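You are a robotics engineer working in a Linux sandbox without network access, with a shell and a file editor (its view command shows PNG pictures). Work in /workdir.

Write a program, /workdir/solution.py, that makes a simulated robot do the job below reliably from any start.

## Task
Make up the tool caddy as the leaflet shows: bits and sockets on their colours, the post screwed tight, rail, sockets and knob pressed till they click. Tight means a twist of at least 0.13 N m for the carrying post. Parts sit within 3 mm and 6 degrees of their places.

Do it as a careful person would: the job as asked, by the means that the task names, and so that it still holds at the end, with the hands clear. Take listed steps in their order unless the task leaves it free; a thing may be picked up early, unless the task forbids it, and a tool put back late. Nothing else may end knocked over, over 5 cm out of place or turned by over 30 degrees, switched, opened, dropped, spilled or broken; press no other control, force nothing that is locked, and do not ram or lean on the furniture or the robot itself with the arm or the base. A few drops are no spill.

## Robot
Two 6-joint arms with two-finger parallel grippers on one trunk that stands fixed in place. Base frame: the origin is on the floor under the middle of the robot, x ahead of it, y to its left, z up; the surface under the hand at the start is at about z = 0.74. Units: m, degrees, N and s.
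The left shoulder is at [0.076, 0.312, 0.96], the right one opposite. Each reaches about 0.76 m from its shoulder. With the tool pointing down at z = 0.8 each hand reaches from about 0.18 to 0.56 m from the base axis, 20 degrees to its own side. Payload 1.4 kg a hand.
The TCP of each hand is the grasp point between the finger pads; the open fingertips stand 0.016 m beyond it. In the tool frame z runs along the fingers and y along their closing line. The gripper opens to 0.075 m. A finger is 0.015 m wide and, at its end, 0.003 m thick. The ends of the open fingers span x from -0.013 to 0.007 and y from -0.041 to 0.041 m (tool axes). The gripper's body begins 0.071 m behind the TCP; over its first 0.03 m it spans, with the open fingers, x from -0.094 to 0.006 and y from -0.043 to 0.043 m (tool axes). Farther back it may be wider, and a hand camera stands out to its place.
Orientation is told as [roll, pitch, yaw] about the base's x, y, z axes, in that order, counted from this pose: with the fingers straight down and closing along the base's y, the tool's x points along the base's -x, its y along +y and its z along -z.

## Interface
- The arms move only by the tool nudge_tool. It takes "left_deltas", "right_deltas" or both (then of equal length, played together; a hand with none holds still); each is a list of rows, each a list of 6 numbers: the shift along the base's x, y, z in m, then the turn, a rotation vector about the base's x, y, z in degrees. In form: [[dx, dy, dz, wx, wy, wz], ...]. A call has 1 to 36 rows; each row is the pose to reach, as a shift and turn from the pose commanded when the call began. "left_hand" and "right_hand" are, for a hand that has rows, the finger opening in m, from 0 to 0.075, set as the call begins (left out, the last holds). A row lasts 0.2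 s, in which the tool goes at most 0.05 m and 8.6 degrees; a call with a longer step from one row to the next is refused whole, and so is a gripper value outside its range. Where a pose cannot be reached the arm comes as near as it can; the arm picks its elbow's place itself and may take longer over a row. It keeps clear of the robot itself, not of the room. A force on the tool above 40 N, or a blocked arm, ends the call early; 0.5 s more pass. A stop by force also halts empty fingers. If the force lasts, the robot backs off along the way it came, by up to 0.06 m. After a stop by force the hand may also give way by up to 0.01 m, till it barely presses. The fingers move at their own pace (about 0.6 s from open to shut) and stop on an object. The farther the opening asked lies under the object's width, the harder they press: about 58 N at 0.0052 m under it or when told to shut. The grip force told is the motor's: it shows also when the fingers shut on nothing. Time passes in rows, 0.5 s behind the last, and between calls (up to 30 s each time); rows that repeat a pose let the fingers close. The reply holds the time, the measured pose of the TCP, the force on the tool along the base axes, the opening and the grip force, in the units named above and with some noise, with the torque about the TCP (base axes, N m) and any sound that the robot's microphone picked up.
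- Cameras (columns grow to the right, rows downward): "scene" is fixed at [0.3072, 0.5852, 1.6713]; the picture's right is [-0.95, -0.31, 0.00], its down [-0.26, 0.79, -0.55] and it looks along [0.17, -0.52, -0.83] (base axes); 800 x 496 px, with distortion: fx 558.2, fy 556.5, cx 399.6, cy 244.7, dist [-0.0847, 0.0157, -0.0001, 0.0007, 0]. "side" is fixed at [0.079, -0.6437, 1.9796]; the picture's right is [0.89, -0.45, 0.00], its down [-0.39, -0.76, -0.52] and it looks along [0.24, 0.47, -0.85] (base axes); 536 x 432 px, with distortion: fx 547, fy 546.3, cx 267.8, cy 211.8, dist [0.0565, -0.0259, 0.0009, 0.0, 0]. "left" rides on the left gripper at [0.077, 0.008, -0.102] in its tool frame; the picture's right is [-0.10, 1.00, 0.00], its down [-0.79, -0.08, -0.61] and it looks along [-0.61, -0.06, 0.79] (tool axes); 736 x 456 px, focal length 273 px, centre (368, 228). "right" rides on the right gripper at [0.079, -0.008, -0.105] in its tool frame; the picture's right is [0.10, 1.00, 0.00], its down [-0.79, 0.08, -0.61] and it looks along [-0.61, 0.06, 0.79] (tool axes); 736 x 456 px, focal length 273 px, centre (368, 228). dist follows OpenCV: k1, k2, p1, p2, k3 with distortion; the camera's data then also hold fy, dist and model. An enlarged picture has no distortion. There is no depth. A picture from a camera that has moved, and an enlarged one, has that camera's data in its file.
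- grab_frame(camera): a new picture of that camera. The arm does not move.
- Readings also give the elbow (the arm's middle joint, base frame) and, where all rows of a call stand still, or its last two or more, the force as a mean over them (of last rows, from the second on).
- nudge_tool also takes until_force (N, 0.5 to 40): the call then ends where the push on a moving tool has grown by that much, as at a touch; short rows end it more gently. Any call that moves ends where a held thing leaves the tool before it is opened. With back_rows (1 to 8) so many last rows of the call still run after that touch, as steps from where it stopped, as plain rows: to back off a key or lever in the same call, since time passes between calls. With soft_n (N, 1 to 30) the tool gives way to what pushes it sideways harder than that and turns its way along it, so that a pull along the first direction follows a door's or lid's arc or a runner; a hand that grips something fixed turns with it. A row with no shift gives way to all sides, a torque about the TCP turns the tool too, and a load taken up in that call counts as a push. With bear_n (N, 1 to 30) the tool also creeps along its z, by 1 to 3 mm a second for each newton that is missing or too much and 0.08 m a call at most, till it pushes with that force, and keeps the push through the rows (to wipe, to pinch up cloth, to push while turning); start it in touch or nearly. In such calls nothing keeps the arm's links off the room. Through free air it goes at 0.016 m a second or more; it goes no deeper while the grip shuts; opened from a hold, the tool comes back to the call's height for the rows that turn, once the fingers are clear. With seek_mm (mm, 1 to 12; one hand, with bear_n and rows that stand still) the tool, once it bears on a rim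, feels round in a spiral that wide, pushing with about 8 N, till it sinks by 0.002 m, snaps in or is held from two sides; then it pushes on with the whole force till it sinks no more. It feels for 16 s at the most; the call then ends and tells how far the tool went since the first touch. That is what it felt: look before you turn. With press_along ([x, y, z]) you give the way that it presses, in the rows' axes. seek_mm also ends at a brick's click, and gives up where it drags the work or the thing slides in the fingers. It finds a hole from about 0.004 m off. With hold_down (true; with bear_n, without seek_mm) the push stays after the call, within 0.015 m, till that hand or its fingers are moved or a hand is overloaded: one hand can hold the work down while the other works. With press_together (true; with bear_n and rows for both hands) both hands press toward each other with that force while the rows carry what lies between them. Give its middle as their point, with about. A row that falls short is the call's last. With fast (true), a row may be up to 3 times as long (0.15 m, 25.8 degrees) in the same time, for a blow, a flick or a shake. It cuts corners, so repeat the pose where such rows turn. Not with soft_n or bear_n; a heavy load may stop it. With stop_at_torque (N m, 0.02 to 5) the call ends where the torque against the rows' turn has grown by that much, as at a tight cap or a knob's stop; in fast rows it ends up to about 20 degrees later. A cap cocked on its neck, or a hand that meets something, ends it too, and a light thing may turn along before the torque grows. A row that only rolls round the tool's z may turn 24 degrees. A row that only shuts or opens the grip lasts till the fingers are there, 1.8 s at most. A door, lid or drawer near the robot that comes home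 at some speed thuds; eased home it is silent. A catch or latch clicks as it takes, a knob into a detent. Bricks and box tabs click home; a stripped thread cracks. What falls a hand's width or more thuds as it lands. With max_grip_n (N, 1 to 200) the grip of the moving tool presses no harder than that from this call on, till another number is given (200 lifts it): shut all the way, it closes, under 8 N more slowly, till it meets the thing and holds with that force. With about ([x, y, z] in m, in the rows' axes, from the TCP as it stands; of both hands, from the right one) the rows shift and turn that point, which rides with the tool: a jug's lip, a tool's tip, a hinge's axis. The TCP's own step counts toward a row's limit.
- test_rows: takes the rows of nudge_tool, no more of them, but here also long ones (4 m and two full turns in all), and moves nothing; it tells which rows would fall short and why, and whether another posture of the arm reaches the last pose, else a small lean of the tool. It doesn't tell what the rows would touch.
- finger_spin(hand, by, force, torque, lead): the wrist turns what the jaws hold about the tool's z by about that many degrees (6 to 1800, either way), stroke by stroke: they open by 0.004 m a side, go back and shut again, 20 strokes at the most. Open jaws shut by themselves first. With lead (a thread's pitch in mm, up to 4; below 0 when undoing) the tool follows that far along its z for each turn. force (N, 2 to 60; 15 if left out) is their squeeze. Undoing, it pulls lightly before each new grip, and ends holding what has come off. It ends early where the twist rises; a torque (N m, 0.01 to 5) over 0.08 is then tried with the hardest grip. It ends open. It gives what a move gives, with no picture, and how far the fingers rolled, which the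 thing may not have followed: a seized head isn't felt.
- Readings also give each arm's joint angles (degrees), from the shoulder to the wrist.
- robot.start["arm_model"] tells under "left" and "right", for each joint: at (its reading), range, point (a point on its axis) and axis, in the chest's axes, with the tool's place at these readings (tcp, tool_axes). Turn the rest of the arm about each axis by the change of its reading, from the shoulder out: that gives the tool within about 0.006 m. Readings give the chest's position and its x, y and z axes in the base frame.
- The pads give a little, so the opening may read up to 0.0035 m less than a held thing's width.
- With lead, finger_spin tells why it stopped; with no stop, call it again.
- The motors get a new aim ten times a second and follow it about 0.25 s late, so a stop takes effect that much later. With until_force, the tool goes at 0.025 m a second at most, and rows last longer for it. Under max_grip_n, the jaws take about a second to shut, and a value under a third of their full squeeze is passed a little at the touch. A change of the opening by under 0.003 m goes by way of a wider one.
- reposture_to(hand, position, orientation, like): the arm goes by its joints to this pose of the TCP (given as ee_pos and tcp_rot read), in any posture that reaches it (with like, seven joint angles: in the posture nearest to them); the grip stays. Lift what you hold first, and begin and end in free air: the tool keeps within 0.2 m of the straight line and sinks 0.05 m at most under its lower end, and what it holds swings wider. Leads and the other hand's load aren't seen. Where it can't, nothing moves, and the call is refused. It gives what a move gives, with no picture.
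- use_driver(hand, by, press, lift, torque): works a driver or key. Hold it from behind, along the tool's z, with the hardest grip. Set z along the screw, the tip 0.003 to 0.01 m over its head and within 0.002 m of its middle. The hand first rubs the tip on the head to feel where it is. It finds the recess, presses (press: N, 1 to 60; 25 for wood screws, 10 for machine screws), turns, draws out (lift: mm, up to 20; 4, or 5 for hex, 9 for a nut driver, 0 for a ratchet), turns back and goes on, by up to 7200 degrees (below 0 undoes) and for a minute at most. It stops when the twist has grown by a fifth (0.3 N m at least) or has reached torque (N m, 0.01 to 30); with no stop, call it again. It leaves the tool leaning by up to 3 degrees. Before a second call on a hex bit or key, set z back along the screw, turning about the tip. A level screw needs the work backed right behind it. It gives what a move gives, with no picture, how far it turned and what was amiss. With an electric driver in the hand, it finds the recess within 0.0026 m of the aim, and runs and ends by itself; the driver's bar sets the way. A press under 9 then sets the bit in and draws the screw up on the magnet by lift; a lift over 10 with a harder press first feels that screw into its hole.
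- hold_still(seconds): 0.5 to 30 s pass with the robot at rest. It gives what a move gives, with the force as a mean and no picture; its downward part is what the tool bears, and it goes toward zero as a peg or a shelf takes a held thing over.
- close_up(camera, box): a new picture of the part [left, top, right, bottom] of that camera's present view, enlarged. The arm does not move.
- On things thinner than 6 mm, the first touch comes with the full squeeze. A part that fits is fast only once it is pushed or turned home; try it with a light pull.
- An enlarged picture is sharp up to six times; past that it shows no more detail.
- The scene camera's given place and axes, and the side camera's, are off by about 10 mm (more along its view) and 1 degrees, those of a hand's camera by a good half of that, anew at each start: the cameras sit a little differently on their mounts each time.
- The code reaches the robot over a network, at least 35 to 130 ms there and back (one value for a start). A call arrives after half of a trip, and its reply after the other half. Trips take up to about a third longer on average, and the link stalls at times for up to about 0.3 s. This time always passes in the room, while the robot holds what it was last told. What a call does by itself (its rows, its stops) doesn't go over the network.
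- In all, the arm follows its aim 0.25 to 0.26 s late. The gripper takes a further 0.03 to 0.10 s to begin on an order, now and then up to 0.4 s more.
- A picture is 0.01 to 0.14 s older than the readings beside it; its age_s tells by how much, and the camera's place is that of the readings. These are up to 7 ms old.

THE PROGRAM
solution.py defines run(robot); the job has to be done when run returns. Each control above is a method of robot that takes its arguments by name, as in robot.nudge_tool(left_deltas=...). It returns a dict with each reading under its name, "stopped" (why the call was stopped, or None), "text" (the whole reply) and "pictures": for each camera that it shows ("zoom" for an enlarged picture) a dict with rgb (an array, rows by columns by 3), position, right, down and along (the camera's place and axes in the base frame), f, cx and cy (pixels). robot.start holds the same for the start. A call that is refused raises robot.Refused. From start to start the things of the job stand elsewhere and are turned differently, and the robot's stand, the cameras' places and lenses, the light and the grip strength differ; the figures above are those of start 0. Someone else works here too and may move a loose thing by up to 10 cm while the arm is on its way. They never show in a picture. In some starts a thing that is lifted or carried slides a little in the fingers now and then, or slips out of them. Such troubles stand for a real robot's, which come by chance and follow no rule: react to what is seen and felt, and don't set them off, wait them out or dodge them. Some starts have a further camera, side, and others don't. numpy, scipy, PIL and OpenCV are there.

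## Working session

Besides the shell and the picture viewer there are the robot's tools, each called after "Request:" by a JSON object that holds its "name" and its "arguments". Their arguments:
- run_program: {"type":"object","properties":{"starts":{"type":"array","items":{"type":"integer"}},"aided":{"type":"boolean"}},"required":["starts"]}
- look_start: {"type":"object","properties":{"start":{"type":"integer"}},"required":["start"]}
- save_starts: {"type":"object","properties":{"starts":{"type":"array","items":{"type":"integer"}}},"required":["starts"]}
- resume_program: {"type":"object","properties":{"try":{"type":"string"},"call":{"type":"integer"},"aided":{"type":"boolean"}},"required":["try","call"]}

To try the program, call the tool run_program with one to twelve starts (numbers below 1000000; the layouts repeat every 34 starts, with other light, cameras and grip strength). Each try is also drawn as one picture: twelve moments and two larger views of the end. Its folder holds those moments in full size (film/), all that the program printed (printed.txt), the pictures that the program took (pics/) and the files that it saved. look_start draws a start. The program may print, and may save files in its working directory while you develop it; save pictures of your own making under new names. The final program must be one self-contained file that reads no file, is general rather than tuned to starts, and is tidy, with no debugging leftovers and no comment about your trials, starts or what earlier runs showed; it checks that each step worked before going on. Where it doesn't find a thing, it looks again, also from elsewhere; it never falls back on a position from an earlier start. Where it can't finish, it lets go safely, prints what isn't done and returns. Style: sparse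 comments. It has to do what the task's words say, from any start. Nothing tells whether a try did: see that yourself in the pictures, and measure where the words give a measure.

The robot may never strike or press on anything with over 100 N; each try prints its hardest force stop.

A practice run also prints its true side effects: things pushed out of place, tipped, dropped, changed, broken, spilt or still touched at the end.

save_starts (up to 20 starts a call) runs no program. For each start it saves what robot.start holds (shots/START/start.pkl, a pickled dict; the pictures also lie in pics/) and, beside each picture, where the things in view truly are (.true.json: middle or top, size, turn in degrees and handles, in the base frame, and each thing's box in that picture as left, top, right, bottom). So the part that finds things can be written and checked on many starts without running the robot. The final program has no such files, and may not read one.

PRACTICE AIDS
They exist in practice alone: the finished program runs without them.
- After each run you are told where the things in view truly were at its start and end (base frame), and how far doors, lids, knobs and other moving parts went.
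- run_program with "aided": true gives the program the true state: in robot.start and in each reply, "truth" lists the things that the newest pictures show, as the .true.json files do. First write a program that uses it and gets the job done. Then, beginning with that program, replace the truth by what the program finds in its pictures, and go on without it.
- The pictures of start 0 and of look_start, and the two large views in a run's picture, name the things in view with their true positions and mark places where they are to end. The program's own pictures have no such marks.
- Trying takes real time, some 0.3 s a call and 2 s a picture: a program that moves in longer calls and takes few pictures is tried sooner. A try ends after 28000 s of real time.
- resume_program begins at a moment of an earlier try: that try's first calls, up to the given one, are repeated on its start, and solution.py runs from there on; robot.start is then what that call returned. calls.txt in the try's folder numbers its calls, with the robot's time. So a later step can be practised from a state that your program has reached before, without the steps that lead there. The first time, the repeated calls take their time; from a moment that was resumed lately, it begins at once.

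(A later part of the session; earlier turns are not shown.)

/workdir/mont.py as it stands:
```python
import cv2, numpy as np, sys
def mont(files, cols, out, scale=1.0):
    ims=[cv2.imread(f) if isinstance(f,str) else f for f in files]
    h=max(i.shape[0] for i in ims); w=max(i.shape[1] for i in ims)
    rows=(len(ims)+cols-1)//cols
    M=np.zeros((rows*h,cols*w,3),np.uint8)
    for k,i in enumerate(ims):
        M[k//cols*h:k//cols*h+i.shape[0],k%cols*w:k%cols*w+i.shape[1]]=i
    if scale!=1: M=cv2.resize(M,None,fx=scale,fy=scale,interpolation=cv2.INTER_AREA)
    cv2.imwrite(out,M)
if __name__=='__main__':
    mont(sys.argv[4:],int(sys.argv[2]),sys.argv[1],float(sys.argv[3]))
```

Request:
{"name": "run_program", "arguments": {"starts": [182,183,184,185,186,187,188,189,191,192,193,194], "aided": true}}

```text
start 182: the program ran to its end; ended at 1161 s after 803 calls; force stops 0; side effects: none; picture: runs/049_start182/film.png
truly, at the start (base frame, m): caddy base middle [0.516, 0.027, 0.757], turned -91.0 degrees; bit holder middle [0.548, 0.303, 0.754], turned -90.0 degrees; red ringed bit middle [0.433, 0.26, 0.769], turned -90.0 degrees; orange ringed bit middle [0.478, 0.296, 0.769], turned -90.0 degrees; yellow ringed bit middle [0.433, 0.368, 0.769], turned -90.0 degrees; green ringed bit middle [0.478, 0.332, 0.769], turned -90.0 degrees; blue ringed bit middle [0.478, 0.26, 0.769], turned -90.0 degrees; purple ringed bit middle [0.433, 0.332, 0.769], turned -90.0 degrees; white ringed bit middle [0.478, 0.368, 0.769], turned -90.0 degrees; black ringed bit middle [0.433, 0.296, 0.769], turned -90.0 degrees; pocket level middle [0.68, 0.233, 0.751], turned -103.0 degrees; bit driver middle [0.26, -0.126, 0.753], turned 49.0 degrees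; socket rail middle [0.518, -0.169, 0.753], turned 0.0 degrees; red ringed socket middle [0.687, -0.2, 0.754], turned 61.0 degrees; orange ringed socket middle [0.693, -0.304, 0.754], turned 62.0 degrees; yellow ringed socket middle [0.685, 0.069, 0.754], turned -131.0 degrees
truly, at the end (base frame, m): caddy base middle [0.417, 0.046, 0.757], turned -91.0 degrees; bit holder middle [0.355, 0.048, 0.766], turned -91.0 degrees; red ringed bit middle [0.356, 0.125, 0.785], turned -81.0 degrees; orange ringed bit middle [0.356, 0.103, 0.785], turned -81.0 degrees; yellow ringed bit middle [0.355, 0.081, 0.785], turned -172.0 degrees; green ringed bit middle [0.355, 0.059, 0.785], turned -122.0 degrees; blue ringed bit middle [0.354, 0.037, 0.785], turned -121.0 degrees; purple ringed bit middle [0.354, 0.015, 0.785], turned 168.0 degrees; white ringed bit middle [0.353, -0.007, 0.785], turned -141.0 degrees; black ringed bit middle [0.353, -0.029, 0.785], turned -170.0 degrees; pocket level middle [0.447, 0.118, 0.767], turned 89.0 degrees; bit driver middle [0.486, 0.044, 0.769], turned 179.0 degrees; socket rail middle [0.403, 0.046, 0.766], turned -91.0 degrees; red ringed socket middle [0.405, 0.136, 0.78], turned 100.0 degrees; orange ringed socket middle [0.404, 0.1, 0.78], turned 100.0 degrees; yellow ringed socket middle [0.403, 0.064, 0.78], turned -131.0 degrees
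The caddy is made up.

start 183: the program ran to its end; ended at 2013 s after 1387 calls; force stops 0; side effects: none; picture: runs/049_start183/film.png
truly, at the start (base frame, m): caddy base middle [0.581, -0.121, 0.757], turned 82.0 degrees; bit holder middle [0.617, 0.178, 0.754], turned -90.0 degrees; red ringed bit middle [0.502, 0.135, 0.769], turned -90.0 degrees; orange ringed bit middle [0.547, 0.171, 0.769], turned -90.0 degrees; yellow ringed bit middle [0.502, 0.243, 0.769], turned -90.0 degrees; green ringed bit middle [0.547, 0.207, 0.769], turned -90.0 degrees; blue ringed bit middle [0.547, 0.135, 0.769], turned -90.0 degrees; purple ringed bit middle [0.502, 0.207, 0.769], turned -90.0 degrees; white ringed bit middle [0.547, 0.243, 0.769], turned -90.0 degrees; black ringed bit middle [0.502, 0.171, 0.769], turned -90.0 degrees; pocket level middle [0.668, 0.256, 0.755], turned -92.0 degrees; bit driver middle [0.649, -0.596, 0.753], turned -116.0 degrees; socket rail middle [0.568, -0.319, 0.753], turned 0.0 degrees; red ringed socket middle [0.442, -0.228, 0.754], turned -172.0 degrees; orange ringed socket middle [0.685, -0.359, 0.758], turned 67.0 degrees; yellow ringed socket middle [0.665, -0.468, 0.758], turned -21.0 degrees
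truly, at the end (base frame, m): caddy base middle [0.373, -0.063, 0.757], turned 83.0 degrees; bit holder middle [0.435, -0.071, 0.766], turned 83.0 degrees; red ringed bit middle [0.425, -0.147, 0.785], turned -168.0 degrees; orange ringed bit middle [0.428, -0.126, 0.785], turned 172.0 degrees; yellow ringed bit middle [0.43, -0.104, 0.785], turned -169.0 degrees; green ringed bit middle [0.433, -0.082, 0.785], turned 81.0 degrees; blue ringed bit middle [0.436, -0.06, 0.785], turned 173.0 degrees; purple ringed bit middle [0.439, -0.038, 0.785], turned -68.0 degrees; white ringed bit middle [0.442, -0.016, 0.785], turned 63.0 degrees; black ringed bit middle [0.444, 0.006, 0.785], turned 5.0 degrees; pocket level middle [0.337, -0.13, 0.767], turned 83.0 degrees; bit driver middle [0.304, -0.054, 0.769], turned -7.0 degrees; socket rail middle [0.387, -0.065, 0.766], turned 82.0 degrees; red ringed socket middle [0.375, -0.154, 0.78], turned -80.0 degrees; orange ringed socket middle [0.38, -0.118, 0.78], turned 99.0 degrees; yellow ringed socket middle [0.385, -0.082, 0.78], turned 22.0 degrees
green bit: it does not go in
purple bit: it is not where it was
black bit: it does not go in
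Not done: level, driver, holder

start 184: the program ran to its end; ended at 1199 s after 828 calls; force stops 0; side effects: none; picture: runs/049_start184/film.png
truly, at the start (base frame, m): caddy base middle [0.518, -0.072, 0.757], turned -90.0 degrees; bit holder middle [0.539, 0.228, 0.754], turned 96.0 degrees; red ringed bit middle [0.446, 0.172, 0.769], turned -87.0 degrees; orange ringed bit middle [0.489, 0.21, 0.769], turned -87.0 degrees; yellow ringed bit middle [0.44, 0.28, 0.769], turned -87.0 degrees; green ringed bit middle [0.487, 0.246, 0.769], turned -87.0 degrees; blue ringed bit middle [0.491, 0.174, 0.769], turned -87.0 degrees; purple ringed bit middle [0.442, 0.244, 0.769], turned -87.0 degrees; white ringed bit middle [0.485, 0.282, 0.769], turned -87.0 degrees; black ringed bit middle [0.444, 0.208, 0.769], turned -87.0 degrees; pocket level middle [0.615, 0.284, 0.755], turned 63.0 degrees; bit driver middle [0.518, -0.421, 0.757], turned -90.0 degrees; socket rail middle [0.518, -0.269, 0.753], turned 0.0 degrees; red ringed socket middle [0.362, -0.114, 0.754], turned 160.0 degrees; orange ringed socket middle [0.797, -0.309, 0.754], turned -142.0 degrees; yellow ringed socket middle [0.647, -0.179, 0.754], turned -151.0 degrees
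truly, at the end (base frame, m): caddy base middle [0.437, -0.093, 0.757], turned -91.0 degrees; bit holder middle [0.375, -0.093, 0.766], turned -91.0 degrees; red ringed bit middle [0.376, -0.016, 0.785], turned 170.0 degrees; orange ringed bit middle [0.375, -0.038, 0.785], turned -160.0 degrees; yellow ringed bit middle [0.375, -0.06, 0.785], turned -161.0 degrees; green ringed bit middle [0.375, -0.082, 0.785], turned -160.0 degrees; blue ringed bit middle [0.375, -0.104, 0.785], turned -169.0 degrees; purple ringed bit middle [0.374, -0.126, 0.785], turned 179.0 degrees; white ringed bit middle [0.374, -0.148, 0.785], turned 150.0 degrees; black ringed bit middle [0.373, -0.169, 0.785], turned -51.0 degrees; pocket level middle [0.466, -0.021, 0.767], turned -91.0 degrees; bit driver middle [0.506, -0.093, 0.769], turned 180.0 degrees; socket rail middle [0.423, -0.093, 0.766], turned -91.0 degrees; red ringed socket middle [0.424, -0.003, 0.78], turned -101.0 degrees; orange ringed socket middle [0.423, -0.039, 0.78], turned -35.0 degrees; yellow ringed socket middle [0.423, -0.075, 0.78], turned -143.0 degrees
The caddy is made up.

start 185: the program ran to its end; ended at 1208 s after 820 calls; force stops 0; side effects: none; picture: runs/049_start185/film.png
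truly, at the start (base frame, m): caddy base middle [0.405, -0.109, 0.757], turned -17.0 degrees; bit holder middle [0.686, 0.075, 0.75], turned -91.0 degrees; red ringed bit middle [0.433, 0.11, 0.769], turned -90.0 degrees; orange ringed bit middle [0.478, 0.146, 0.769], turned -90.0 degrees; yellow ringed bit middle [0.433, 0.218, 0.769], turned -90.0 degrees; green ringed bit middle [0.478, 0.182, 0.769], turned -90.0 degrees; blue ringed bit middle [0.478, 0.11, 0.769], turned -90.0 degrees; purple ringed bit middle [0.433, 0.182, 0.769], turned -90.0 degrees; white ringed bit middle [0.478, 0.218, 0.769], turned -90.0 degrees; black ringed bit middle [0.433, 0.146, 0.769], turned -90.0 degrees; pocket level middle [0.619, 0.227, 0.755], turned -107.0 degrees; bit driver middle [0.518, -0.471, 0.757], turned -90.0 degrees; socket rail middle [0.518, -0.319, 0.753], turned 0.0 degrees; red ringed socket middle [0.455, -0.401, 0.758], turned -44.0 degrees; orange ringed socket middle [0.458, -0.268, 0.754], turned -52.0 degrees; yellow ringed socket middle [0.486, -0.556, 0.754], turned -69.0 degrees
truly, at the end (base frame, m): caddy base middle [0.404, -0.11, 0.757], turned -17.0 degrees; bit holder middle [0.385, -0.169, 0.766], turned -17.0 degrees; red ringed bit middle [0.312, -0.147, 0.785], turned -146.0 degrees; orange ringed bit middle [0.333, -0.153, 0.785], turned -120.0 degrees; yellow ringed bit middle [0.354, -0.16, 0.785], turned -46.0 degrees; green ringed bit middle [0.375, -0.166, 0.785], turned -49.0 degrees; blue ringed bit middle [0.396, -0.172, 0.785], turned -45.0 degrees; purple ringed bit middle [0.417, -0.179, 0.785], turned -56.0 degrees; white ringed bit middle [0.438, -0.185, 0.785], turned -68.0 degrees; black ringed bit middle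 [0.459, -0.192, 0.785], turned -155.0 degrees; pocket level middle [0.343, -0.062, 0.767], turned -17.0 degrees; bit driver middle [0.424, -0.044, 0.769], turned -107.0 degrees; socket rail middle [0.4, -0.123, 0.766], turned -17.0 degrees; red ringed socket middle [0.314, -0.097, 0.78], turned 31.0 degrees; orange ringed socket middle [0.348, -0.107, 0.78], turned 7.0 degrees; yellow ringed socket middle [0.383, -0.118, 0.78], turned 135.0 degrees
green socket: it does not go in
red bit: it has shifted
orange bit: it has shifted
yellow bit: it is not where it was
The caddy is made up.

start 186: the program ran to its end; ended at 1324 s after 915 calls; force stops 0; side effects: none; picture: runs/049_start186/film.png
truly, at the start (base frame, m): caddy base middle [0.501, -0.068, 0.757], turned -89.0 degrees; bit holder middle [0.294, 0.1, 0.75], turned -69.0 degrees; red ringed bit middle [0.434, 0.159, 0.769], turned -90.0 degrees; orange ringed bit middle [0.479, 0.195, 0.769], turned -90.0 degrees; yellow ringed bit middle [0.434, 0.267, 0.769], turned -90.0 degrees; green ringed bit middle [0.479, 0.231, 0.769], turned -90.0 degrees; blue ringed bit middle [0.479, 0.159, 0.769], turned -90.0 degrees; purple ringed bit middle [0.434, 0.231, 0.769], turned -90.0 degrees; white ringed bit middle [0.479, 0.267, 0.769], turned -90.0 degrees; black ringed bit middle [0.434, 0.195, 0.769], turned -90.0 degrees; pocket level middle [0.723, 0.232, 0.751], turned 75.0 degrees; bit driver middle [0.327, -0.182, 0.753], turned 12.0 degrees; socket rail middle [0.518, -0.269, 0.753], turned 0.0 degrees; red ringed socket middle [0.561, -0.547, 0.754], turned -32.0 degrees; orange ringed socket middle [0.621, -0.362, 0.758], turned 19.0 degrees; yellow ringed socket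 middle [0.322, -0.319, 0.754], turned -94.0 degrees
truly, at the end (base frame, m): caddy base middle [0.453, -0.095, 0.757], turned -89.0 degrees; bit holder middle [0.391, -0.096, 0.766], turned -89.0 degrees; red ringed bit middle [0.39, -0.019, 0.785], turned 151.0 degrees; orange ringed bit middle [0.39, -0.041, 0.785], turned -150.0 degrees; yellow ringed bit middle [0.39, -0.063, 0.785], turned -159.0 degrees; green ringed bit middle [0.391, -0.085, 0.785], turned -169.0 degrees; blue ringed bit middle [0.391, -0.107, 0.785], turned -169.0 degrees; purple ringed bit middle [0.391, -0.129, 0.785], turned -179.0 degrees; white ringed bit middle [0.392, -0.151, 0.785], turned -160.0 degrees; black ringed bit middle [0.392, -0.173, 0.785], turned -106.0 degrees; pocket level middle [0.48, -0.023, 0.767], turned -89.0 degrees; bit driver middle [0.523, -0.097, 0.769], turned -179.0 degrees; socket rail middle [0.439, -0.096, 0.766], turned -90.0 degrees; red ringed socket middle [0.439, -0.006, 0.78], turned 8.0 degrees; orange ringed socket middle [0.439, -0.042, 0.78], turned 49.0 degrees; yellow ringed socket middle [0.439, -0.078, 0.78], turned 26.0 degrees
base: it slipped out of the fingers
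A view is left out: stopped in row 1 (right hand): the held thing left the tool; the commanded pose is now the measured one
level: it has shifted
rail: the fingers did not get round it
black bit: it does not go in
The caddy is made up.

start 187: the program ran to its end; ended at 1152 s after 790 calls; force stops 0; side effects: none; picture: runs/049_start187/film.png
truly, at the start (base frame, m): caddy base middle [0.435, 0.03, 0.757], turned -19.0 degrees; bit holder middle [0.548, 0.322, 0.754], turned 89.0 degrees; red ringed bit middle [0.442, 0.263, 0.769], turned -90.0 degrees; orange ringed bit middle [0.487, 0.3, 0.769], turned -90.0 degrees; yellow ringed bit middle [0.441, 0.371, 0.769], turned -90.0 degrees; green ringed bit middle [0.487, 0.336, 0.769], turned -90.0 degrees; blue ringed bit middle [0.487, 0.264, 0.769], turned -90.0 degrees; purple ringed bit middle [0.442, 0.335, 0.769], turned -90.0 degrees; white ringed bit middle [0.486, 0.372, 0.769], turned -90.0 degrees; black ringed bit middle [0.442, 0.299, 0.769], turned -90.0 degrees; pocket level middle [0.609, 0.121, 0.751], turned -89.0 degrees; bit driver middle [0.518, -0.321, 0.757], turned -90.0 degrees; socket rail middle [0.504, -0.158, 0.753], turned 173.0 degrees; red ringed socket middle [0.733, -0.281, 0.754], turned 107.0 degrees; orange ringed socket middle [0.485, -0.423, 0.754], turned -117.0 degrees; yellow ringed socket middle [0.666, -0.068, 0.754], turned -77.0 degrees
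truly, at the end (base frame, m): caddy base middle [0.435, 0.03, 0.757], turned -20.0 degrees; bit holder middle [0.414, -0.029, 0.766], turned -20.0 degrees; red ringed bit middle [0.341, -0.002, 0.785], turned -140.0 degrees; orange ringed bit middle [0.362, -0.01, 0.785], turned -110.0 degrees; yellow ringed bit middle [0.383, -0.017, 0.785], turned -143.0 degrees; green ringed bit middle [0.403, -0.025, 0.785], turned -130.0 degrees; blue ringed bit middle [0.424, -0.032, 0.785], turned -109.0 degrees; purple ringed bit middle [0.445, -0.04, 0.785], turned -120.0 degrees; white ringed bit middle [0.465, -0.048, 0.785], turned -121.0 degrees; black ringed bit middle [0.486, -0.055, 0.785], turned -108.0 degrees; pocket level middle [0.376, 0.081, 0.767], turned 160.0 degrees; bit driver middle [0.459, 0.095, 0.769], turned -109.0 degrees; socket rail middle [0.43, 0.016, 0.766], turned -20.0 degrees; red ringed socket middle [0.346, 0.047, 0.78], turned 157.0 degrees; orange ringed socket middle [0.38, 0.035, 0.78], turned 33.0 degrees; yellow ringed socket middle [0.414, 0.023, 0.78], turned -28.0 degrees
The caddy is made up.

start 188: the program ran to its end; ended at 1617 s after 1150 calls; force stops 0; side effects: none; picture: runs/049_start188/film.png
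truly, at the start (base frame, m): caddy base middle [0.568, -0.022, 0.757], turned -90.0 degrees; bit holder middle [0.598, 0.253, 0.754], turned -90.0 degrees; red ringed bit middle [0.483, 0.21, 0.769], turned -90.0 degrees; orange ringed bit middle [0.528, 0.246, 0.769], turned -90.0 degrees; yellow ringed bit middle [0.483, 0.318, 0.769], turned -90.0 degrees; green ringed bit middle [0.528, 0.282, 0.769], turned -90.0 degrees; blue ringed bit middle [0.528, 0.21, 0.769], turned -90.0 degrees; purple ringed bit middle [0.483, 0.282, 0.769], turned -90.0 degrees; white ringed bit middle [0.528, 0.318, 0.769], turned -90.0 degrees; black ringed bit middle [0.483, 0.246, 0.769], turned -90.0 degrees; pocket level middle [0.791, 0.281, 0.751], turned 142.0 degrees; bit driver middle [0.568, -0.371, 0.757], turned -90.0 degrees; socket rail middle [0.568, -0.219, 0.753], turned 0.0 degrees; red ringed socket middle [0.393, 0.036, 0.754], turned -45.0 degrees; orange ringed socket middle [0.373, -0.033, 0.754], turned -120.0 degrees; yellow ringed socket middle [0.576, -0.277, 0.758], turned 154.0 degrees
truly, at the end (base frame, m): caddy base middle [0.41, -0.034, 0.757], turned -92.0 degrees; bit holder middle [0.347, -0.032, 0.766], turned -92.0 degrees; red ringed bit middle [0.35, 0.046, 0.785], turned -133.0 degrees; orange ringed bit middle [0.349, 0.024, 0.785], turned -91.0 degrees; yellow ringed bit middle [0.349, 0.001, 0.785], turned 110.0 degrees; green ringed bit middle [0.348, -0.02, 0.785], turned -91.0 degrees; blue ringed bit middle [0.347, -0.043, 0.785], turned -102.0 degrees; purple ringed bit middle [0.346, -0.065, 0.785], turned 119.0 degrees; white ringed bit middle [0.345, -0.087, 0.785], turned -152.0 degrees; black ringed bit middle [0.345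, -0.109, 0.785], turned -152.0 degrees; pocket level middle [0.439, 0.038, 0.767], turned 89.0 degrees; bit driver middle [0.478, -0.037, 0.769], turned 179.0 degrees; socket rail middle [0.396, -0.033, 0.766], turned -91.0 degrees; red ringed socket middle [0.397, 0.057, 0.78], turned 4.0 degrees; orange ringed socket middle [0.397, 0.021, 0.78], turned 9.0 degrees; yellow ringed socket middle [0.396, -0.016, 0.78], turned 163.0 degrees
level: it is out of reach this way
level: it touches too early
level: it is not where it was
level: it is not where it was
blue socket: it does not go in
The caddy is made up.

start 189: the program ran to its end; ended at 1281 s after 824 calls; force stops 0; side effects: none; picture: runs/049_start189/film.png
truly, at the start (base frame, m): caddy base middle [0.477, -0.116, 0.757], turned -86.0 degrees; bit holder middle [0.548, 0.153, 0.754], turned -90.0 degrees; red ringed bit middle [0.433, 0.11, 0.769], turned -90.0 degrees; orange ringed bit middle [0.478, 0.146, 0.769], turned -90.0 degrees; yellow ringed bit middle [0.433, 0.218, 0.769], turned -90.0 degrees; green ringed bit middle [0.478, 0.182, 0.769], turned -90.0 degrees; blue ringed bit middle [0.478, 0.11, 0.769], turned -90.0 degrees; purple ringed bit middle [0.433, 0.182, 0.769], turned -90.0 degrees; white ringed bit middle [0.478, 0.218, 0.769], turned -90.0 degrees; black ringed bit middle [0.433, 0.146, 0.769], turned -90.0 degrees; pocket level middle [0.364, 0.319, 0.751], turned -135.0 degrees; bit driver middle [0.518, -0.471, 0.757], turned -90.0 degrees; socket rail middle [0.518, -0.319, 0.753], turned 0.0 degrees; red ringed socket middle [0.336, -0.467, 0.754], turned 11.0 degrees; orange ringed socket middle [0.298, -0.4, 0.754], turned 115.0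 degrees; yellow ringed socket middle [0.415, -0.43, 0.758], turned -90.0 degrees
truly, at the end (base frame, m): caddy base middle [0.414, -0.114, 0.757], turned -85.0 degrees; bit holder middle [0.352, -0.121, 0.766], turned -85.0 degrees; red ringed bit middle [0.344, -0.044, 0.785], turned -145.0 degrees; orange ringed bit middle [0.346, -0.065, 0.785], turned -135.0 degrees; yellow ringed bit middle [0.349, -0.088, 0.785], turned -144.0 degrees; green ringed bit middle [0.351, -0.11, 0.785], turned -134.0 degrees; blue ringed bit middle [0.352, -0.132, 0.785], turned -102.0 degrees; purple ringed bit middle [0.355, -0.154, 0.785], turned -164.0 degrees; white ringed bit middle [0.357, -0.175, 0.785], turned -175.0 degrees; black ringed bit middle [0.359, -0.197, 0.785], turned -54.0 degrees; pocket level middle [0.434, -0.04, 0.767], turned 95.0 degrees; bit driver middle [0.483, -0.107, 0.769], turned -175.0 degrees; socket rail middle [0.4, -0.115, 0.766], turned -85.0 degrees; red ringed socket middle [0.391, -0.026, 0.78], turned 168.0 degrees; orange ringed socket middle [0.395, -0.062, 0.78], turned -127.0 degrees; yellow ringed socket middle [0.398, -0.097, 0.78], turned 78.0 degrees
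blue socket: it does not go in
purple socket: it does not go in
The caddy is made up.

start 191: the program ran to its end; ended at 1254 s after 846 calls; force stops 0; side effects: none; picture: runs/049_start191/film.png
truly, at the start (base frame, m): caddy base middle [0.516, 0.017, 0.757], turned -91.0 degrees; bit holder middle [0.569, 0.306, 0.754], turned -99.0 degrees; red ringed bit middle [0.448, 0.282, 0.769], turned -99.0 degrees; orange ringed bit middle [0.499, 0.31, 0.769], turned -99.0 degrees; yellow ringed bit middle [0.465, 0.388, 0.769], turned -99.0 degrees; green ringed bit middle [0.504, 0.346, 0.769], turned -99.0 degrees; blue ringed bit middle [0.493, 0.275, 0.769], turned -99.0 degrees; purple ringed bit middle [0.46, 0.353, 0.769], turned -99.0 degrees; white ringed bit middle [0.51, 0.381, 0.769], turned -99.0 degrees; black ringed bit middle [0.454, 0.317, 0.769], turned -99.0 degrees; pocket level middle [0.362, 0.216, 0.751], turned -86.0 degrees; bit driver middle [0.518, -0.321, 0.757], turned -90.0 degrees; socket rail middle [0.306, 0.091, 0.749], turned 91.0 degrees; red ringed socket middle [0.358, -0.111, 0.754], turned 119.0 degrees; orange ringed socket middle [0.682, -0.198, 0.754], turned -151.0 degrees; yellow ringed socket middle [0.293, -0.263, 0.754], turned -6.0 degrees
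truly, at the end (base frame, m): caddy base middle [0.436, 0.066, 0.757], turned -91.0 degrees; bit holder middle [0.374, 0.068, 0.766], turned -91.0 degrees; red ringed bit middle [0.376, 0.145, 0.785], turned -33.0 degrees; orange ringed bit middle [0.375, 0.122, 0.785], turned 178.0 degrees; yellow ringed bit middle [0.375, 0.1, 0.785], turned 115.0 degrees; green ringed bit middle [0.374, 0.078, 0.785], turned -121.0 degrees; blue ringed bit middle [0.374, 0.056, 0.785], turned 109.0 degrees; purple ringed bit middle [0.373, 0.035, 0.785], turned 99.0 degrees; white ringed bit middle [0.373, 0.013, 0.785], turned 68.0 degrees; black ringed bit middle [0.373, -0.01, 0.785], turned -171.0 degrees; pocket level middle [0.467, 0.137, 0.767], turned -91.0 degrees; bit driver middle [0.505, 0.066, 0.769], turned 179.0 degrees; socket rail middle [0.422, 0.066, 0.766], turned -91.0 degrees; red ringed socket middle [0.424, 0.156, 0.78], turned 58.0 degrees; orange ringed socket middle [0.424, 0.12, 0.78], turned -124.0 degrees; yellow ringed socket middle [0.423, 0.084, 0.78], turned 113.0 degrees
driver: it is not where it was
green socket: it does not go in
The caddy is made up.

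start 192: the program ran to its end; ended at 2012 s after 1533 calls; force stops 0; side effects: none; picture: runs/049_start192/film.png
truly, at the start (base frame, m): caddy base middle [0.506, 0.035, 0.757], turned -91.0 degrees; bit holder middle [0.58, 0.335, 0.754], turned -89.0 degrees; red ringed bit middle [0.466, 0.29, 0.769], turned -89.0 degrees; orange ringed bit middle [0.51, 0.327, 0.769], turned -89.0 degrees; yellow ringed bit middle [0.464, 0.398, 0.769], turned -89.0 degrees; green ringed bit middle [0.509, 0.363, 0.769], turned -89.0 degrees; blue ringed bit middle [0.511, 0.291, 0.769], turned -89.0 degrees; purple ringed bit middle [0.465, 0.362, 0.769], turned -89.0 degrees; white ringed bit middle [0.509, 0.399, 0.769], turned -89.0 degrees; black ringed bit middle [0.465, 0.326, 0.769], turned -89.0 degrees; pocket level middle [0.349, 0.302, 0.751], turned 126.0 degrees; bit driver middle [0.588, -0.423, 0.753], turned -101.0 degrees; socket rail middle [0.521, -0.16, 0.753], turned 0.0 degrees; red ringed socket middle [0.635, -0.194, 0.758], turned 92.0 degrees; orange ringed socket middle [0.419, -0.312, 0.758], turned 110.0 degrees; yellow ringed socket middle [0.516, -0.293, 0.758], turned -116.0 degrees
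truly, at the end (base frame, m): caddy base middle [0.422, 0.073, 0.757], turned -91.0 degrees; bit holder middle [0.359, 0.074, 0.766], turned -91.0 degrees; red ringed bit middle [0.36, 0.151, 0.785], turned -121.0 degrees; orange ringed bit middle [0.36, 0.129, 0.785], turned -90.0 degrees; yellow ringed bit middle [0.359, 0.107, 0.785], turned 109.0 degrees; green ringed bit middle [0.359, 0.085, 0.785], turned -91.0 degrees; blue ringed bit middle [0.359, 0.063, 0.785], turned 113.0 degrees; purple ringed bit middle [0.358, 0.041, 0.785], turned 99.0 degrees; white ringed bit middle [0.358, 0.019, 0.785], turned -111.0 degrees; black ringed bit middle [0.358, -0.003, 0.785], turned -159.0 degrees; pocket level middle [0.451, 0.146, 0.767], turned 89.0 degrees; bit driver middle [0.491, 0.073, 0.769], turned 179.0 degrees; socket rail middle [0.408, 0.074, 0.766], turned -91.0 degrees; red ringed socket middle [0.409, 0.164, 0.78], turned 150.0 degrees; orange ringed socket middle [0.409, 0.128, 0.78], turned 152.0 degrees; yellow ringed socket middle [0.408, 0.092, 0.78], turned 42.0 degrees
base: it is not where it was
driver: it is not where it was
knob: the fingers did not get round it
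knob: it is not where it was
knob: it is not where it was
knob: it is not where it was
knob: it has shifted
knob: it is not where it was
knob: it is not where it was
knob: it is not where it was
purple socket: it does not go in
knob: it is not to be found
Not done: knob

start 193: the program ran to its end; ended at 1227 s after 835 calls; force stops 0; side effects: none; picture: runs/049_start193/film.png
truly, at the start (base frame, m): caddy base middle [0.518, -0.122, 0.757], turned -90.0 degrees; bit holder middle [0.572, 0.178, 0.754], turned -85.0 degrees; red ringed bit middle [0.461, 0.126, 0.769], turned -85.0 degrees; orange ringed bit middle [0.503, 0.165, 0.769], turned -85.0 degrees; yellow ringed bit middle [0.452, 0.233, 0.769], turned -85.0 degrees; green ringed bit middle [0.5, 0.201, 0.769], turned -85.0 degrees; blue ringed bit middle [0.506, 0.129, 0.769], turned -85.0 degrees; purple ringed bit middle [0.455, 0.197, 0.769], turned -85.0 degrees; white ringed bit middle [0.497, 0.237, 0.769], turned -85.0 degrees; black ringed bit middle [0.458, 0.161, 0.769], turned -85.0 degrees; pocket level middle [0.337, 0.152, 0.751], turned 8.0 degrees; bit driver middle [0.519, -0.471, 0.757], turned -90.0 degrees; socket rail middle [0.518, -0.319, 0.753], turned 0.0 degrees; red ringed socket middle [0.686, -0.476, 0.754], turned 44.0 degrees; orange ringed socket middle [0.33, -0.421, 0.754], turned 16.0 degrees; yellow ringed socket middle [0.661, -0.247, 0.754], turned 64.0 degrees
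truly, at the end (base frame, m): caddy base middle [0.448, -0.098, 0.757], turned -89.0 degrees; bit holder middle [0.385, -0.1, 0.766], turned -89.0 degrees; red ringed bit middle [0.384, -0.023, 0.785], turned -150.0 degrees; orange ringed bit middle [0.384, -0.045, 0.785], turned -129.0 degrees; yellow ringed bit middle [0.385, -0.067, 0.785], turned -148.0 degrees; green ringed bit middle [0.385, -0.089, 0.785], turned -158.0 degrees; blue ringed bit middle [0.385, -0.111, 0.785], turned -158.0 degrees; purple ringed bit middle [0.386, -0.133, 0.785], turned -109.0 degrees; white ringed bit middle [0.386, -0.155, 0.785], turned -129.0 degrees; black ringed bit middle [0.386, -0.177, 0.785], turned -48.0 degrees; pocket level middle [0.474, -0.027, 0.767], turned -89.0 degrees; bit driver middle [0.517, -0.099, 0.769], turned -179.0 degrees; socket rail middle [0.434, -0.099, 0.766], turned -89.0 degrees; red ringed socket middle [0.431, -0.009, 0.78], turned 106.0 degrees; orange ringed socket middle [0.432, -0.045, 0.78], turned 159.0 degrees; yellow ringed socket middle [0.433, -0.081, 0.78], turned 46.0 degrees
base: it is not where it was
yellow socket: it does not go in
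The caddy is made up.

start 194: the program ran to its end; ended at 1465 s after 997 calls; force stops 0; side effects: none; picture: runs/049_start194/film.png
truly, at the start (base frame, m): caddy base middle [0.518, -0.122, 0.757], turned -90.0 degrees; bit holder middle [0.669, 0.05, 0.75], turned -86.0 degrees; red ringed bit middle [0.433, 0.11, 0.769], turned -90.0 degrees; orange ringed bit middle [0.478, 0.146, 0.769], turned -90.0 degrees; yellow ringed bit middle [0.433, 0.218, 0.769], turned -90.0 degrees; green ringed bit middle [0.478, 0.182, 0.769], turned -90.0 degrees; blue ringed bit middle [0.478, 0.11, 0.769], turned -90.0 degrees; purple ringed bit middle [0.433, 0.182, 0.769], turned -90.0 degrees; white ringed bit middle [0.478, 0.218, 0.769], turned -90.0 degrees; black ringed bit middle [0.433, 0.146, 0.769], turned -90.0 degrees; pocket level middle [0.468, 0.334, 0.751], turned 154.0 degrees; bit driver middle [0.42, -0.536, 0.753], turned 81.0 degrees; socket rail middle [0.518, -0.319, 0.753], turned 0.0 degrees; red ringed socket middle [0.272, -0.402, 0.754], turned 178.0 degrees; orange ringed socket middle [0.366, -0.08, 0.754], turned 134.0 degrees; yellow ringed socket middle [0.656, -0.174, 0.754], turned -167.0 degrees
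truly, at the end (base frame, m): caddy base middle [0.441, -0.103, 0.757], turned -90.0 degrees; bit holder middle [0.379, -0.104, 0.766], turned -90.0 degrees; red ringed bit middle [0.378, -0.027, 0.785], turned -1.0 degrees; orange ringed bit middle [0.378, -0.048, 0.785], turned -149.0 degrees; yellow ringed bit middle [0.378, -0.071, 0.785], turned -170.0 degrees; green ringed bit middle [0.379, -0.093, 0.785], turned -133.0 degrees; blue ringed bit middle [0.379, -0.115, 0.785], turned 176.0 degrees; purple ringed bit middle [0.379, -0.137, 0.785], turned -180.0 degrees; white ringed bit middle [0.379, -0.159, 0.785], turned -59.0 degrees; black ringed bit middle [0.379, -0.18, 0.785], turned -59.0 degrees; pocket level middle [0.469, -0.03, 0.767], turned 90.0 degrees; bit driver middle [0.51, -0.103, 0.769], turned -180.0 degrees; socket rail middle [0.427, -0.103, 0.766], turned -90.0 degrees; red ringed socket middle [0.427, -0.013, 0.78], turned 18.0 degrees; orange ringed socket middle [0.427, -0.049, 0.78], turned 174.0 degrees; yellow ringed socket middle [0.427, -0.085, 0.78], turned -95.0 degrees
level: the fingers did not get round it
yellow socket: it does not go in
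yellow socket: it does not go in
holder: the fingers did not get round it
holder: it is not where it was
The caddy is made up.
```

```bash
cd /workdir; cp -r src src_old10; grep -n "knob\|drag\|take base\|TROUBLE" runs/049_start192/dbg.txt | cut -c1-130 | head -70; cat t70.py | head -20
```

```text
16:  64 found knob 0.65 [-0.001 -0.001  1.     0.6   -0.298  0.744]
25:  64 drag [-0.08  0.03] ['purple socket']
28:  66 TROUBLE base it is not where it was
39: 104 found knob 0.70 [-0.002 -0.002  1.     0.6   -0.296  0.744]
47: 104 drag [-0.08  0.04] []
48: 104 take base left -0.5 staging tilt 0 [0.488 0.02  0.74 ]
74: 147 TROUBLE driver it is not where it was
85: 208 found knob 0.73 [ 0.     0.     1.     0.6   -0.298  0.744]
169: 370 take knob right -1.3 final tilt 23 [ 0.6   -0.298  0.744]
175: 383 TROUBLE knob the fingers did not get round it
184: 409 found knob 0.32 [ 0.    -0.     1.     0.596 -0.298  0.745]
191: 409 take knob right -1.3 final tilt 23 [ 0.596 -0.298  0.745]
193: 412 TROUBLE knob it is not where it was
203: 452 found knob 0.45 [-0.    -0.001  1.     0.598 -0.297  0.743]
210: 452 take knob right -1.6 final tilt 23 [ 0.598 -0.297  0.743]
212: 455 TROUBLE knob it is not where it was
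222: 516 found knob 0.32 [ 0.     0.001  1.     0.598 -0.297  0.743]
229: 516 take knob right -1.7 final tilt 23 [ 0.598 -0.297  0.743]
231: 519 TROUBLE knob it is not where it was
240: 557 found knob 0.21 [ 0.001 -0.001  1.     0.598 -0.297  0.742]
247: 557 take knob right -1.7 final tilt 23 [ 0.598 -0.297  0.742]
249: 560 TROUBLE knob it has shifted
250: 560 take knob right -2.2 final tilt 23 [ 0.616 -0.301  0.743]
252: 562 TROUBLE knob it is not where it was
262: 600 found knob 0.27 [-0.001 -0.     1.     0.597 -0.296  0.745]
269: 600 take knob right -1.7 final tilt 23 [ 0.597 -0.296  0.745]
272: 605 TROUBLE knob it is not where it was
282: 666 found knob 0.16 [ 0.    -0.001  1.     0.601 -0.293  0.743]
298: 705 found knob 0.22 [ 0.001 -0.002  1.     0.6   -0.292  0.747]
305: 705 take knob right -2.8 final tilt 23 [ 0.6   -0.292  0.747]
307: 708 TROUBLE knob it is not where it was
316: 746 found knob 0.10 [-0.    -0.001  1.     0.602 -0.293  0.743]
333: 807 found knob 0.12 [ 0.001  0.001  1.     0.601 -0.294  0.745]
348: 846 found knob 0.15 [-0.001  0.002  1.     0.6   -0.294  0.745]
355: 846 STUCK knob
537:1086 TROUBLE purple socket it does not go in
748:1415 found knob 0.10 [ 0.001 -0.001  1.     0.602 -0.293  0.743]
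754:1476 found knob 0.14 [ 0.    -0.     1.     0.601 -0.293  0.747]
760:1515 found knob 0.15 [ 0.     0.002  1.     0.598 -0.293  0.746]
761:1515 STUCK knob
from t33 import *
from mont import mont
def shots(dr,ns,g=1.4):
    L=loadp(dr); out=[]
    for m,name,kw,rep in L[1:]:
        if m in ns and 'path' in rep:
            im=np.clip(pic(rep['path'])['rgb'][:,:,::-1]*g,0,255).astype(np.uint8).copy(); cv2.putText(im,'%s %d'%(dr[-3:],m),(5,22),0,.7,(0,255,255),2); out.append(im)
    return out
if __name__=='__main__':
    ims=[]
    for a in sys.argv[3:]:
        d,ns=a.split(':'); ims+=shots(sorted(glob.glob('runs/*_start'+d))[-1],[int(n) for n in ns.split(',')])
    mont(ims,int(sys.argv[1]),'o.png',float(sys.argv[2]))
```

```bash
cd /workdir; awk '/== black bit/{f=1} f' runs/049_start183/dbg.txt | grep -v "settle\|tray\|leaflet\|block\|seated .* bit" | cut -c1-120 | head -50; echo; grep -h "seated \(level\|driver\|holder\)" runs/049_start183/dbg.txt | head -4; echo; grep -B8 -A12 "TROUBLE base" runs/049_start186/dbg.txt | grep -v settle | cut -c1-120 | head -40
```

```text
1243 == black bit t=1814 cpu=89 MB=466
1243 == base t=1814 cpu=89 MB=466
1256 find base 0.92 [ 2.2  0.4  4.4 -0.2  0.  -0.5]
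1256    seated level 0.44 [-1.7  0.   3.5  0.8 -1.   0.5]
1256    seated driver 0.40 [-2.  -0.1  4.2 -0.5  2.3  0.7]
1256    seated holder 0.56 [-0.4 -0.5  5.1  0.6 -0.2  0.3]
1256 == base t=1833 cpu=90 MB=466
1308 find base 0.91 [-0.2 -2.2  0.6  0.2 -0.1 -0.2]
1308 found holder 0.75 [ 0.003 -0.007  1.     0.427 -0.071  0.756]
1308 found level 0.64 [ 0.006 -0.005  1.     0.328 -0.13   0.757]
1308 == level t=1896 cpu=99 MB=490
1308 == base t=1896 cpu=99 MB=490
1320 find base 0.88 [-0.5  2.3  4.6 -0.2 -0.   0.3]
1320    seated level 0.58 [-0.6 -0.3  4.1 -0.1 -1.  -0.1]
1320    seated driver 0.48 [-0.7  0.2  5.5 -0.1 -1.2  0.4]
1320    seated holder 0.61 [-0.5 -0.6  4.4  0.3 -0.1  0.1]
1320 == base t=1920 cpu=100 MB=490
1373    base first 0.82
1373 find base 0.94 [-0.1 -1.1  1.3  0.2 -0.  -0.2]
1373 found holder 0.71 [ 0.004 -0.005  1.     0.425 -0.071  0.758]
1373 found driver 0.68 [ 0.001 -0.002  1.     0.295 -0.054  0.758]
1373 found level 0.59 [ 0.002 -0.008  1.     0.328 -0.13   0.757]
1373 == level t=1983 cpu=110 MB=494
1373 == base t=1983 cpu=110 MB=494
1386 find base 0.91 [ 0.6  1.1  4.5 -0.2 -0.   0.3]
1386    seated level 0.44 [-1.2  0.3  3.4  1.  -0.6 -0. ]
1386    seated driver 0.43 [-2.  -0.   4.6 -0.5  2.2  0.7]
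1386    seated holder 0.55 [-0.4 -0.4  5.2  0.6 -0.2  0.1]
1386 == base t=2009 cpu=111 MB=494

 137    seated level 0.61 [ 1.   0.1  7.3  0.2 -0.  -0. ]
 144    seated level 0.65 [-0.1 -0.5  1.8  0.6 -1.   0.3]
 171    seated driver 0.63 [-1.8  0.1  2.4  0.1  0.   0. ]
 574    seated holder 0.80 [ 0.   0.3  6.9  0.6 -0.3 -0.1]

  63 == survey t=74 cpu=23 MB=270
  63 drag [-0.05 -0.03] ['driver']
  63 take driver right -2.9 staging tilt 0 [ 0.315 -0.183  0.741]
  65    sight 0.60 [ 0.4  0.  -0.2 -0.  -0.1  0.1]
  71    grip 34.3 of 34.7 [ 0.1 -0.1  0.9  0.1  0.2  0.2]
  72 TROUBLE base it slipped out of the fingers
  73 stop stopped in row 1 (right hand): the held thing left the tool; the commanded pose is now the
  74 relax [-0.   0.1 -0.1 -0.   0.  -0. ] None
 108 find base 0.85 [-0.7  0.6 -1.  -0.2  0.1  0.1]
 108 tray 0.60
 108 tray 0.58
 108 leaflet 0.54
 108 block 0.62
 108 bits [0.38 0.43 0.39 0.31 0.54 0.44 0.49 0.3 ] [0.11 0.13 0.11 0.11 0.1  0.14 0.11 0.29]
 108 found holder 0.75 [ 0.011 -0.005  1.     0.282  0.101  0.741]
 108 found rail 0.74 [ 0.011  0.001  1.     0.507 -0.27   0.743]
 108 found driver 0.65 [ 0.002  0.001  1.     0.309 -0.185  0.741]
 108 found level 0.68 [0.007 0.007 1.    0.714 0.232 0.737]
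```

```bash
cd /workdir; sed -n '169,176p;191,193p;210,212p' runs/049_start192/dbg.txt | cut -c1-140; grep -n "^ *3[78][0-9]" runs/049_start192/calls.txt | cut -c1-160 | head -20; python3 t70.py 3 0.55 192:373,412,455,519,560,605; grep -n -A8 "def knob_solids" src/parts.py
```

```text
 370 take knob right -1.3 final tilt 23 [ 0.6   -0.298  0.744]
 374    sight 0.93 [ 5.5  0.4  6.4 -0.1 -0.2  0. ]
 377    settle 2 [2.1 0.1 5.1] lead [ 2.  -1.7  8.2]
 379    settle 2 [-0.8 -0.4 -0.9] lead [ 0.2 -2.1  5.7]
 381    settle 2 [ 0.6  0.7 -0.2] lead [-0.3 -0.9 -0.1]
 382    grip 33.2 of 38.0 [ 0.7 -0.4  0.5  0.  -0.1  0.2]
 383 TROUBLE knob the fingers did not get round it
 409 find base 0.91 [ 1.1 -0.8  0.7 -0.2 -0.1 -0.1]
 409 take knob right -1.3 final tilt 23 [ 0.596 -0.298  0.745]
 412    sight 0.00 [ 3.2  0.5  0.1  0.   0.  -0. ]
 412 TROUBLE knob it is not where it was
 452 take knob right -1.6 final tilt 23 [ 0.598 -0.297  0.743]
 455    sight 0.00 [-0.9  0.3 -0.  -0.  -0.   0. ]
 455 TROUBLE knob it is not where it was
370:370 561.3 s nudge_tool
371:371 562.4 s nudge_tool
372:372 564.8 s nudge_tool
373:373 566.9 s nudge_tool
374:374 567.0 s close_up
375:375 568.1 s nudge_tool
376:376 569.1 s nudge_tool
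377:377 569.8 s nudge_tool
378:378 570.8 s nudge_tool
379:379 571.5 s nudge_tool
380:380 572.7 s nudge_tool
381:381 573.7 s nudge_tool
382:382 575.1 s nudge_tool
383:383 576.1 s nudge_tool
384:384 577.9 s nudge_tool
385:385 579.9 s nudge_tool
386:386 579.9 s close_up
387:387 581.7 s nudge_tool
388:388 581.8 s close_up
389:389 583.3 s nudge_tool
70:def knob_solids():
71-    return [lathe([(0, 12), (13, 12)], 'brick', trust=0.6),
72-            lathe([(13, 17.5), (14.5, 19), (23.3, 19), (25, 17.75), (28.3, 10)], 'brick', sides=32)]
73-
74-
75-def socket_solids(colour):
76-    r = SOCKET_R[colour]
77-    return [lathe([(0, r), (6, r)], 'steel', trust=0.4), lathe([(6, r + 0.1), (20, r + 0.1)], colour),
78-            lathe([(20, r), (27, r), (28, r - 0.8)], 'steel', trust=0.7)]
```

View /workdir/o.png

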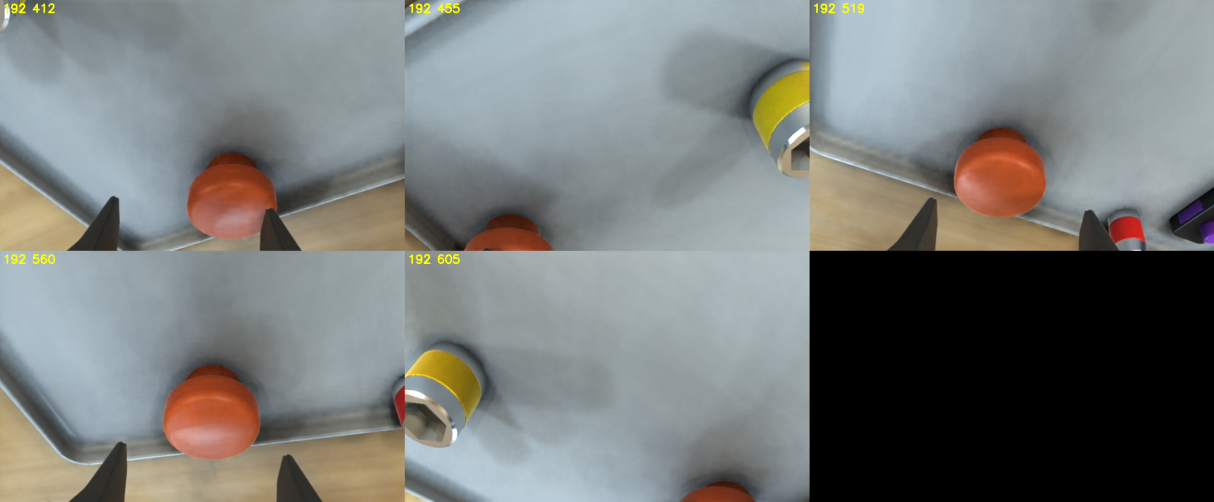

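```bash
cd /workdir; cat t33.py | head -40; grep -l "\.find(" t6*.py t7*.py; cat t72.py | head -30
```

```text
from t13 import *
import plan
def last_state(J,dr,n):
    f=open(dr+'/keep.pkl','rb'); best=None
    while True:
        try: m,tag,kw=pickle.load(f)
        except EOFError: break
        if tag=='state' and m<=n: best=kw
    for t,p in zip(J.world.things,best['poses']): t.pose=p
def at(dr,n):
    ck=max([f for f in glob.glob(dr+'/ck_*.pkl') if int(f.split('_')[-1][:-4])<=n],key=lambda f:int(f.split('_')[-1][:-4]))
    J=offjob(ck); last_state(J,dr,n)
    for a in J.arms: a.shunned=[]; a.stretch=getattr(a,'stretch',STRETCHED)
    return J
if __name__=='__main__':
    J=at('runs/036_start130',203); W,arms=J.world,J.arms; p=W.post
    holds=Holds(p); poses=holds.at(p.pose)[LEANS.index(0)]; a=arms[1]
    tr=turning_room(W,arms)[1]; k=np.argsort(-tr)[:4]
    print(W.base.pose[:3,3],tr[k],a.room(poses[k]),a.room(raised(poses[k],.06)),rate(a,poses[k],.0386,Relief(W.known())))
    J=at('runs/036_start128',650); W,arms=J.world,J.arms; p=W.sockets[-1]
    print(p.pose.round(3), [(t.name,t.pose[:2,3].round(3)) for t in W.known() if np.linalg.norm(t.pose[:2,3]-p.pose[:2,3])<.3])
    holds=Holds(p); relief,bare=Relief(W.known()),Relief(W.known(p))
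    m=pick_options(p,holds,arms,relief,bare,False)[0]; print(m.max(1), [(i,round(m[1,i],1)) for i in np.flatnonzero(m[1]>-500)])
    P=holds.at(p.pose); r=arms[1].room(P.reshape(-1,4,4)).reshape(P.shape[:2]); print(r.max(1)[-40:].round(2))
t6.py
import glob,re,numpy as np
Z=[]
for d in sorted(glob.glob('runs/04[3567]_*')+glob.glob('runs/03[67]_*')):
    last=None
    for l in open(d+'/dbg.txt'):
        if ' go ' in l: last=l
        m=re.search(r'seated (\w+) bit ([\d.]+)',l)
        if m and last:
            z=float(last.split('] [')[1].split()[2]); Z.append(z)
            if z>3: print(d[5:],l.strip()[:60],'|',last.strip()[5:60])
            last=None
print(len(Z),np.percentile(Z,[1,10,50,90,97]))
```

```bash
cd /workdir; python3 t70.py 4 0.45 192:374,386,388,390,392,394,396,415,416,417,418,419,420,421,422,423,562
```

```text
(no output)
```

View /workdir/o.png

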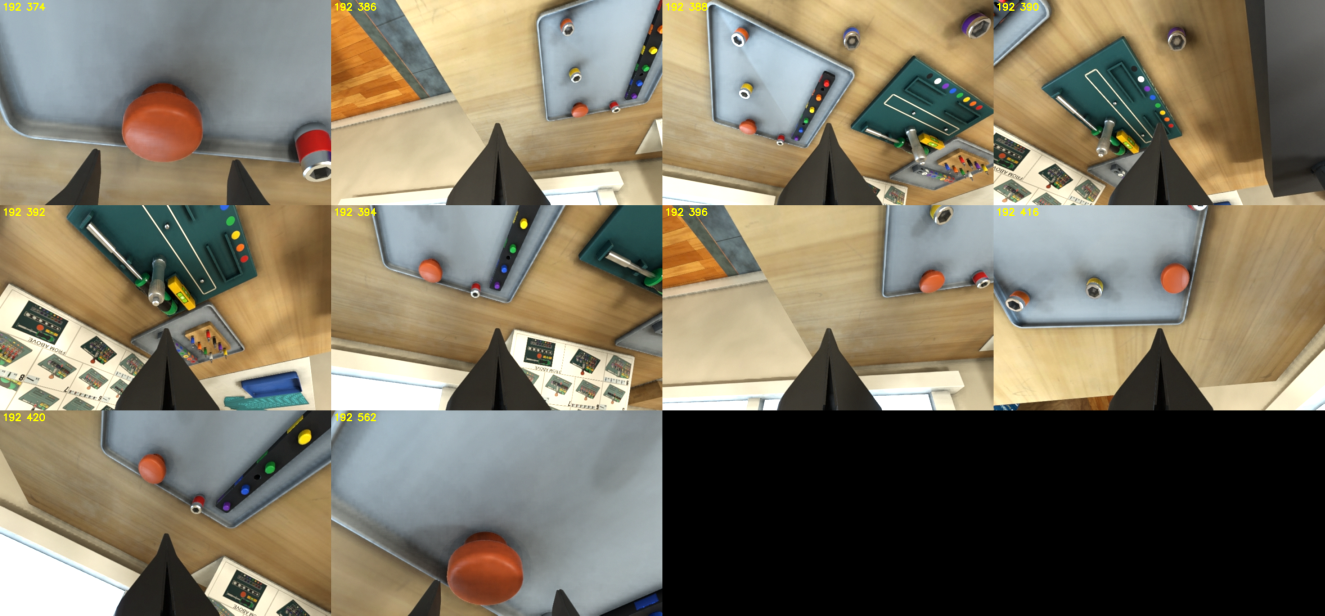

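```bash
cd /workdir; grep -l "take_stock" t*.py; cat t58.py | head -20; grep -h -A8 "def views\|def mkviews\|def vw" *.py | head -30
```

```text
t31.py
t40.py
t51.py
from t13 import *
import os
import job as jm
def fake(self,path,opening=None,may_stop=False,**o):
    P=forward(self.hand,np.vstack([self.order,path])); assert np.linalg.norm(np.diff(P[:,:3,3],axis=0),axis=1).max()<(0.15 if o.get('fast') else 0.05)
    self.q=self.order=path[-1]; self.reply={'text':'','stopped':None}
Arm.play=fake
def take(self,thing,step): self.travel(step.arm,raised(step.grasp,.05),step.opening); step.arm.settle(step.grasp); print('  take',thing.name,say(step),step.hold[:3,3].round(3))
def seat(self,step):
    p=step.arm.grasp.thing; p.pose=step.target; p.fitted=True; p.held=False; step.arm.grasp=None
Job.draw_base_near=lambda s:True; Job.take=take; Job.see_hold=lambda s,a:None; Job.look=lambda s,a:None; Job.seat=seat
for dr,name,dx,skip in (('032_start116','orange socket',.007,0),('032_start116','orange socket',.025,0),('032_start116','orange socket',.007,1),('032_start120','level',.03,0),('043_start156','knob',.01,0),('044_start156','knob',-.02,1)):
    dr=glob.glob('runs/*'+dr[3:])[-1] if not os.path.exists('runs/'+dr) else 'runs/'+dr
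    J=offjob(first_ck(dr)); W,arms=J.world,J.arms; t0=time.time()
    for a in arms: a.stretch=STRETCHED; a.shunned=[]; a.grasp=None; a.order=a.q; a.clicks=0
    J.rolls=0; J.tray_moved=False
    W.holder.grips=HOLDER_GRIPS; p=[t for t in W.parts if t.name==name][0]; p.pose=frame(None,(dx,0,0))@p.pose
    for t in W.parts[:W.parts.index(p)]*(1-skip): t.pose=W.base.pose@t.seat; t.fitted=True
    print(dr,name,dx,skip)
    for k in range(8):
    def views_from(self, arm, poses, points=None):
        views = []
        for pose in poses:
            try:
                self.travel(arm, pose, 0.0)
                views.append(self.look(arm, points))
            except Trouble as trouble:
                print('A view is left out:', trouble)
        return views
--
    def views_round(self, point, radius, count):
        """Pictures of one place from several sides."""
        points = point + radius * np.array([(1, 0, 0), (-1, 0, 0), (0, 1, 0), (0, -1, 0)])
        arm = min(self.arms, key=lambda arm: abs(point[1] - ARM_Y[arm.hand]) - 0.15 * (arm is self.out) + bool(arm.grasp))
        return self.views_from(arm, [arm.true(q) for q in varied_postures(arm, points, count)])

    def tour(self):
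        """Pictures of the whole table, from a little elsewhere each time."""
        places = SURVEY + VARIANTS[self.tours % len(VARIANTS)]
```

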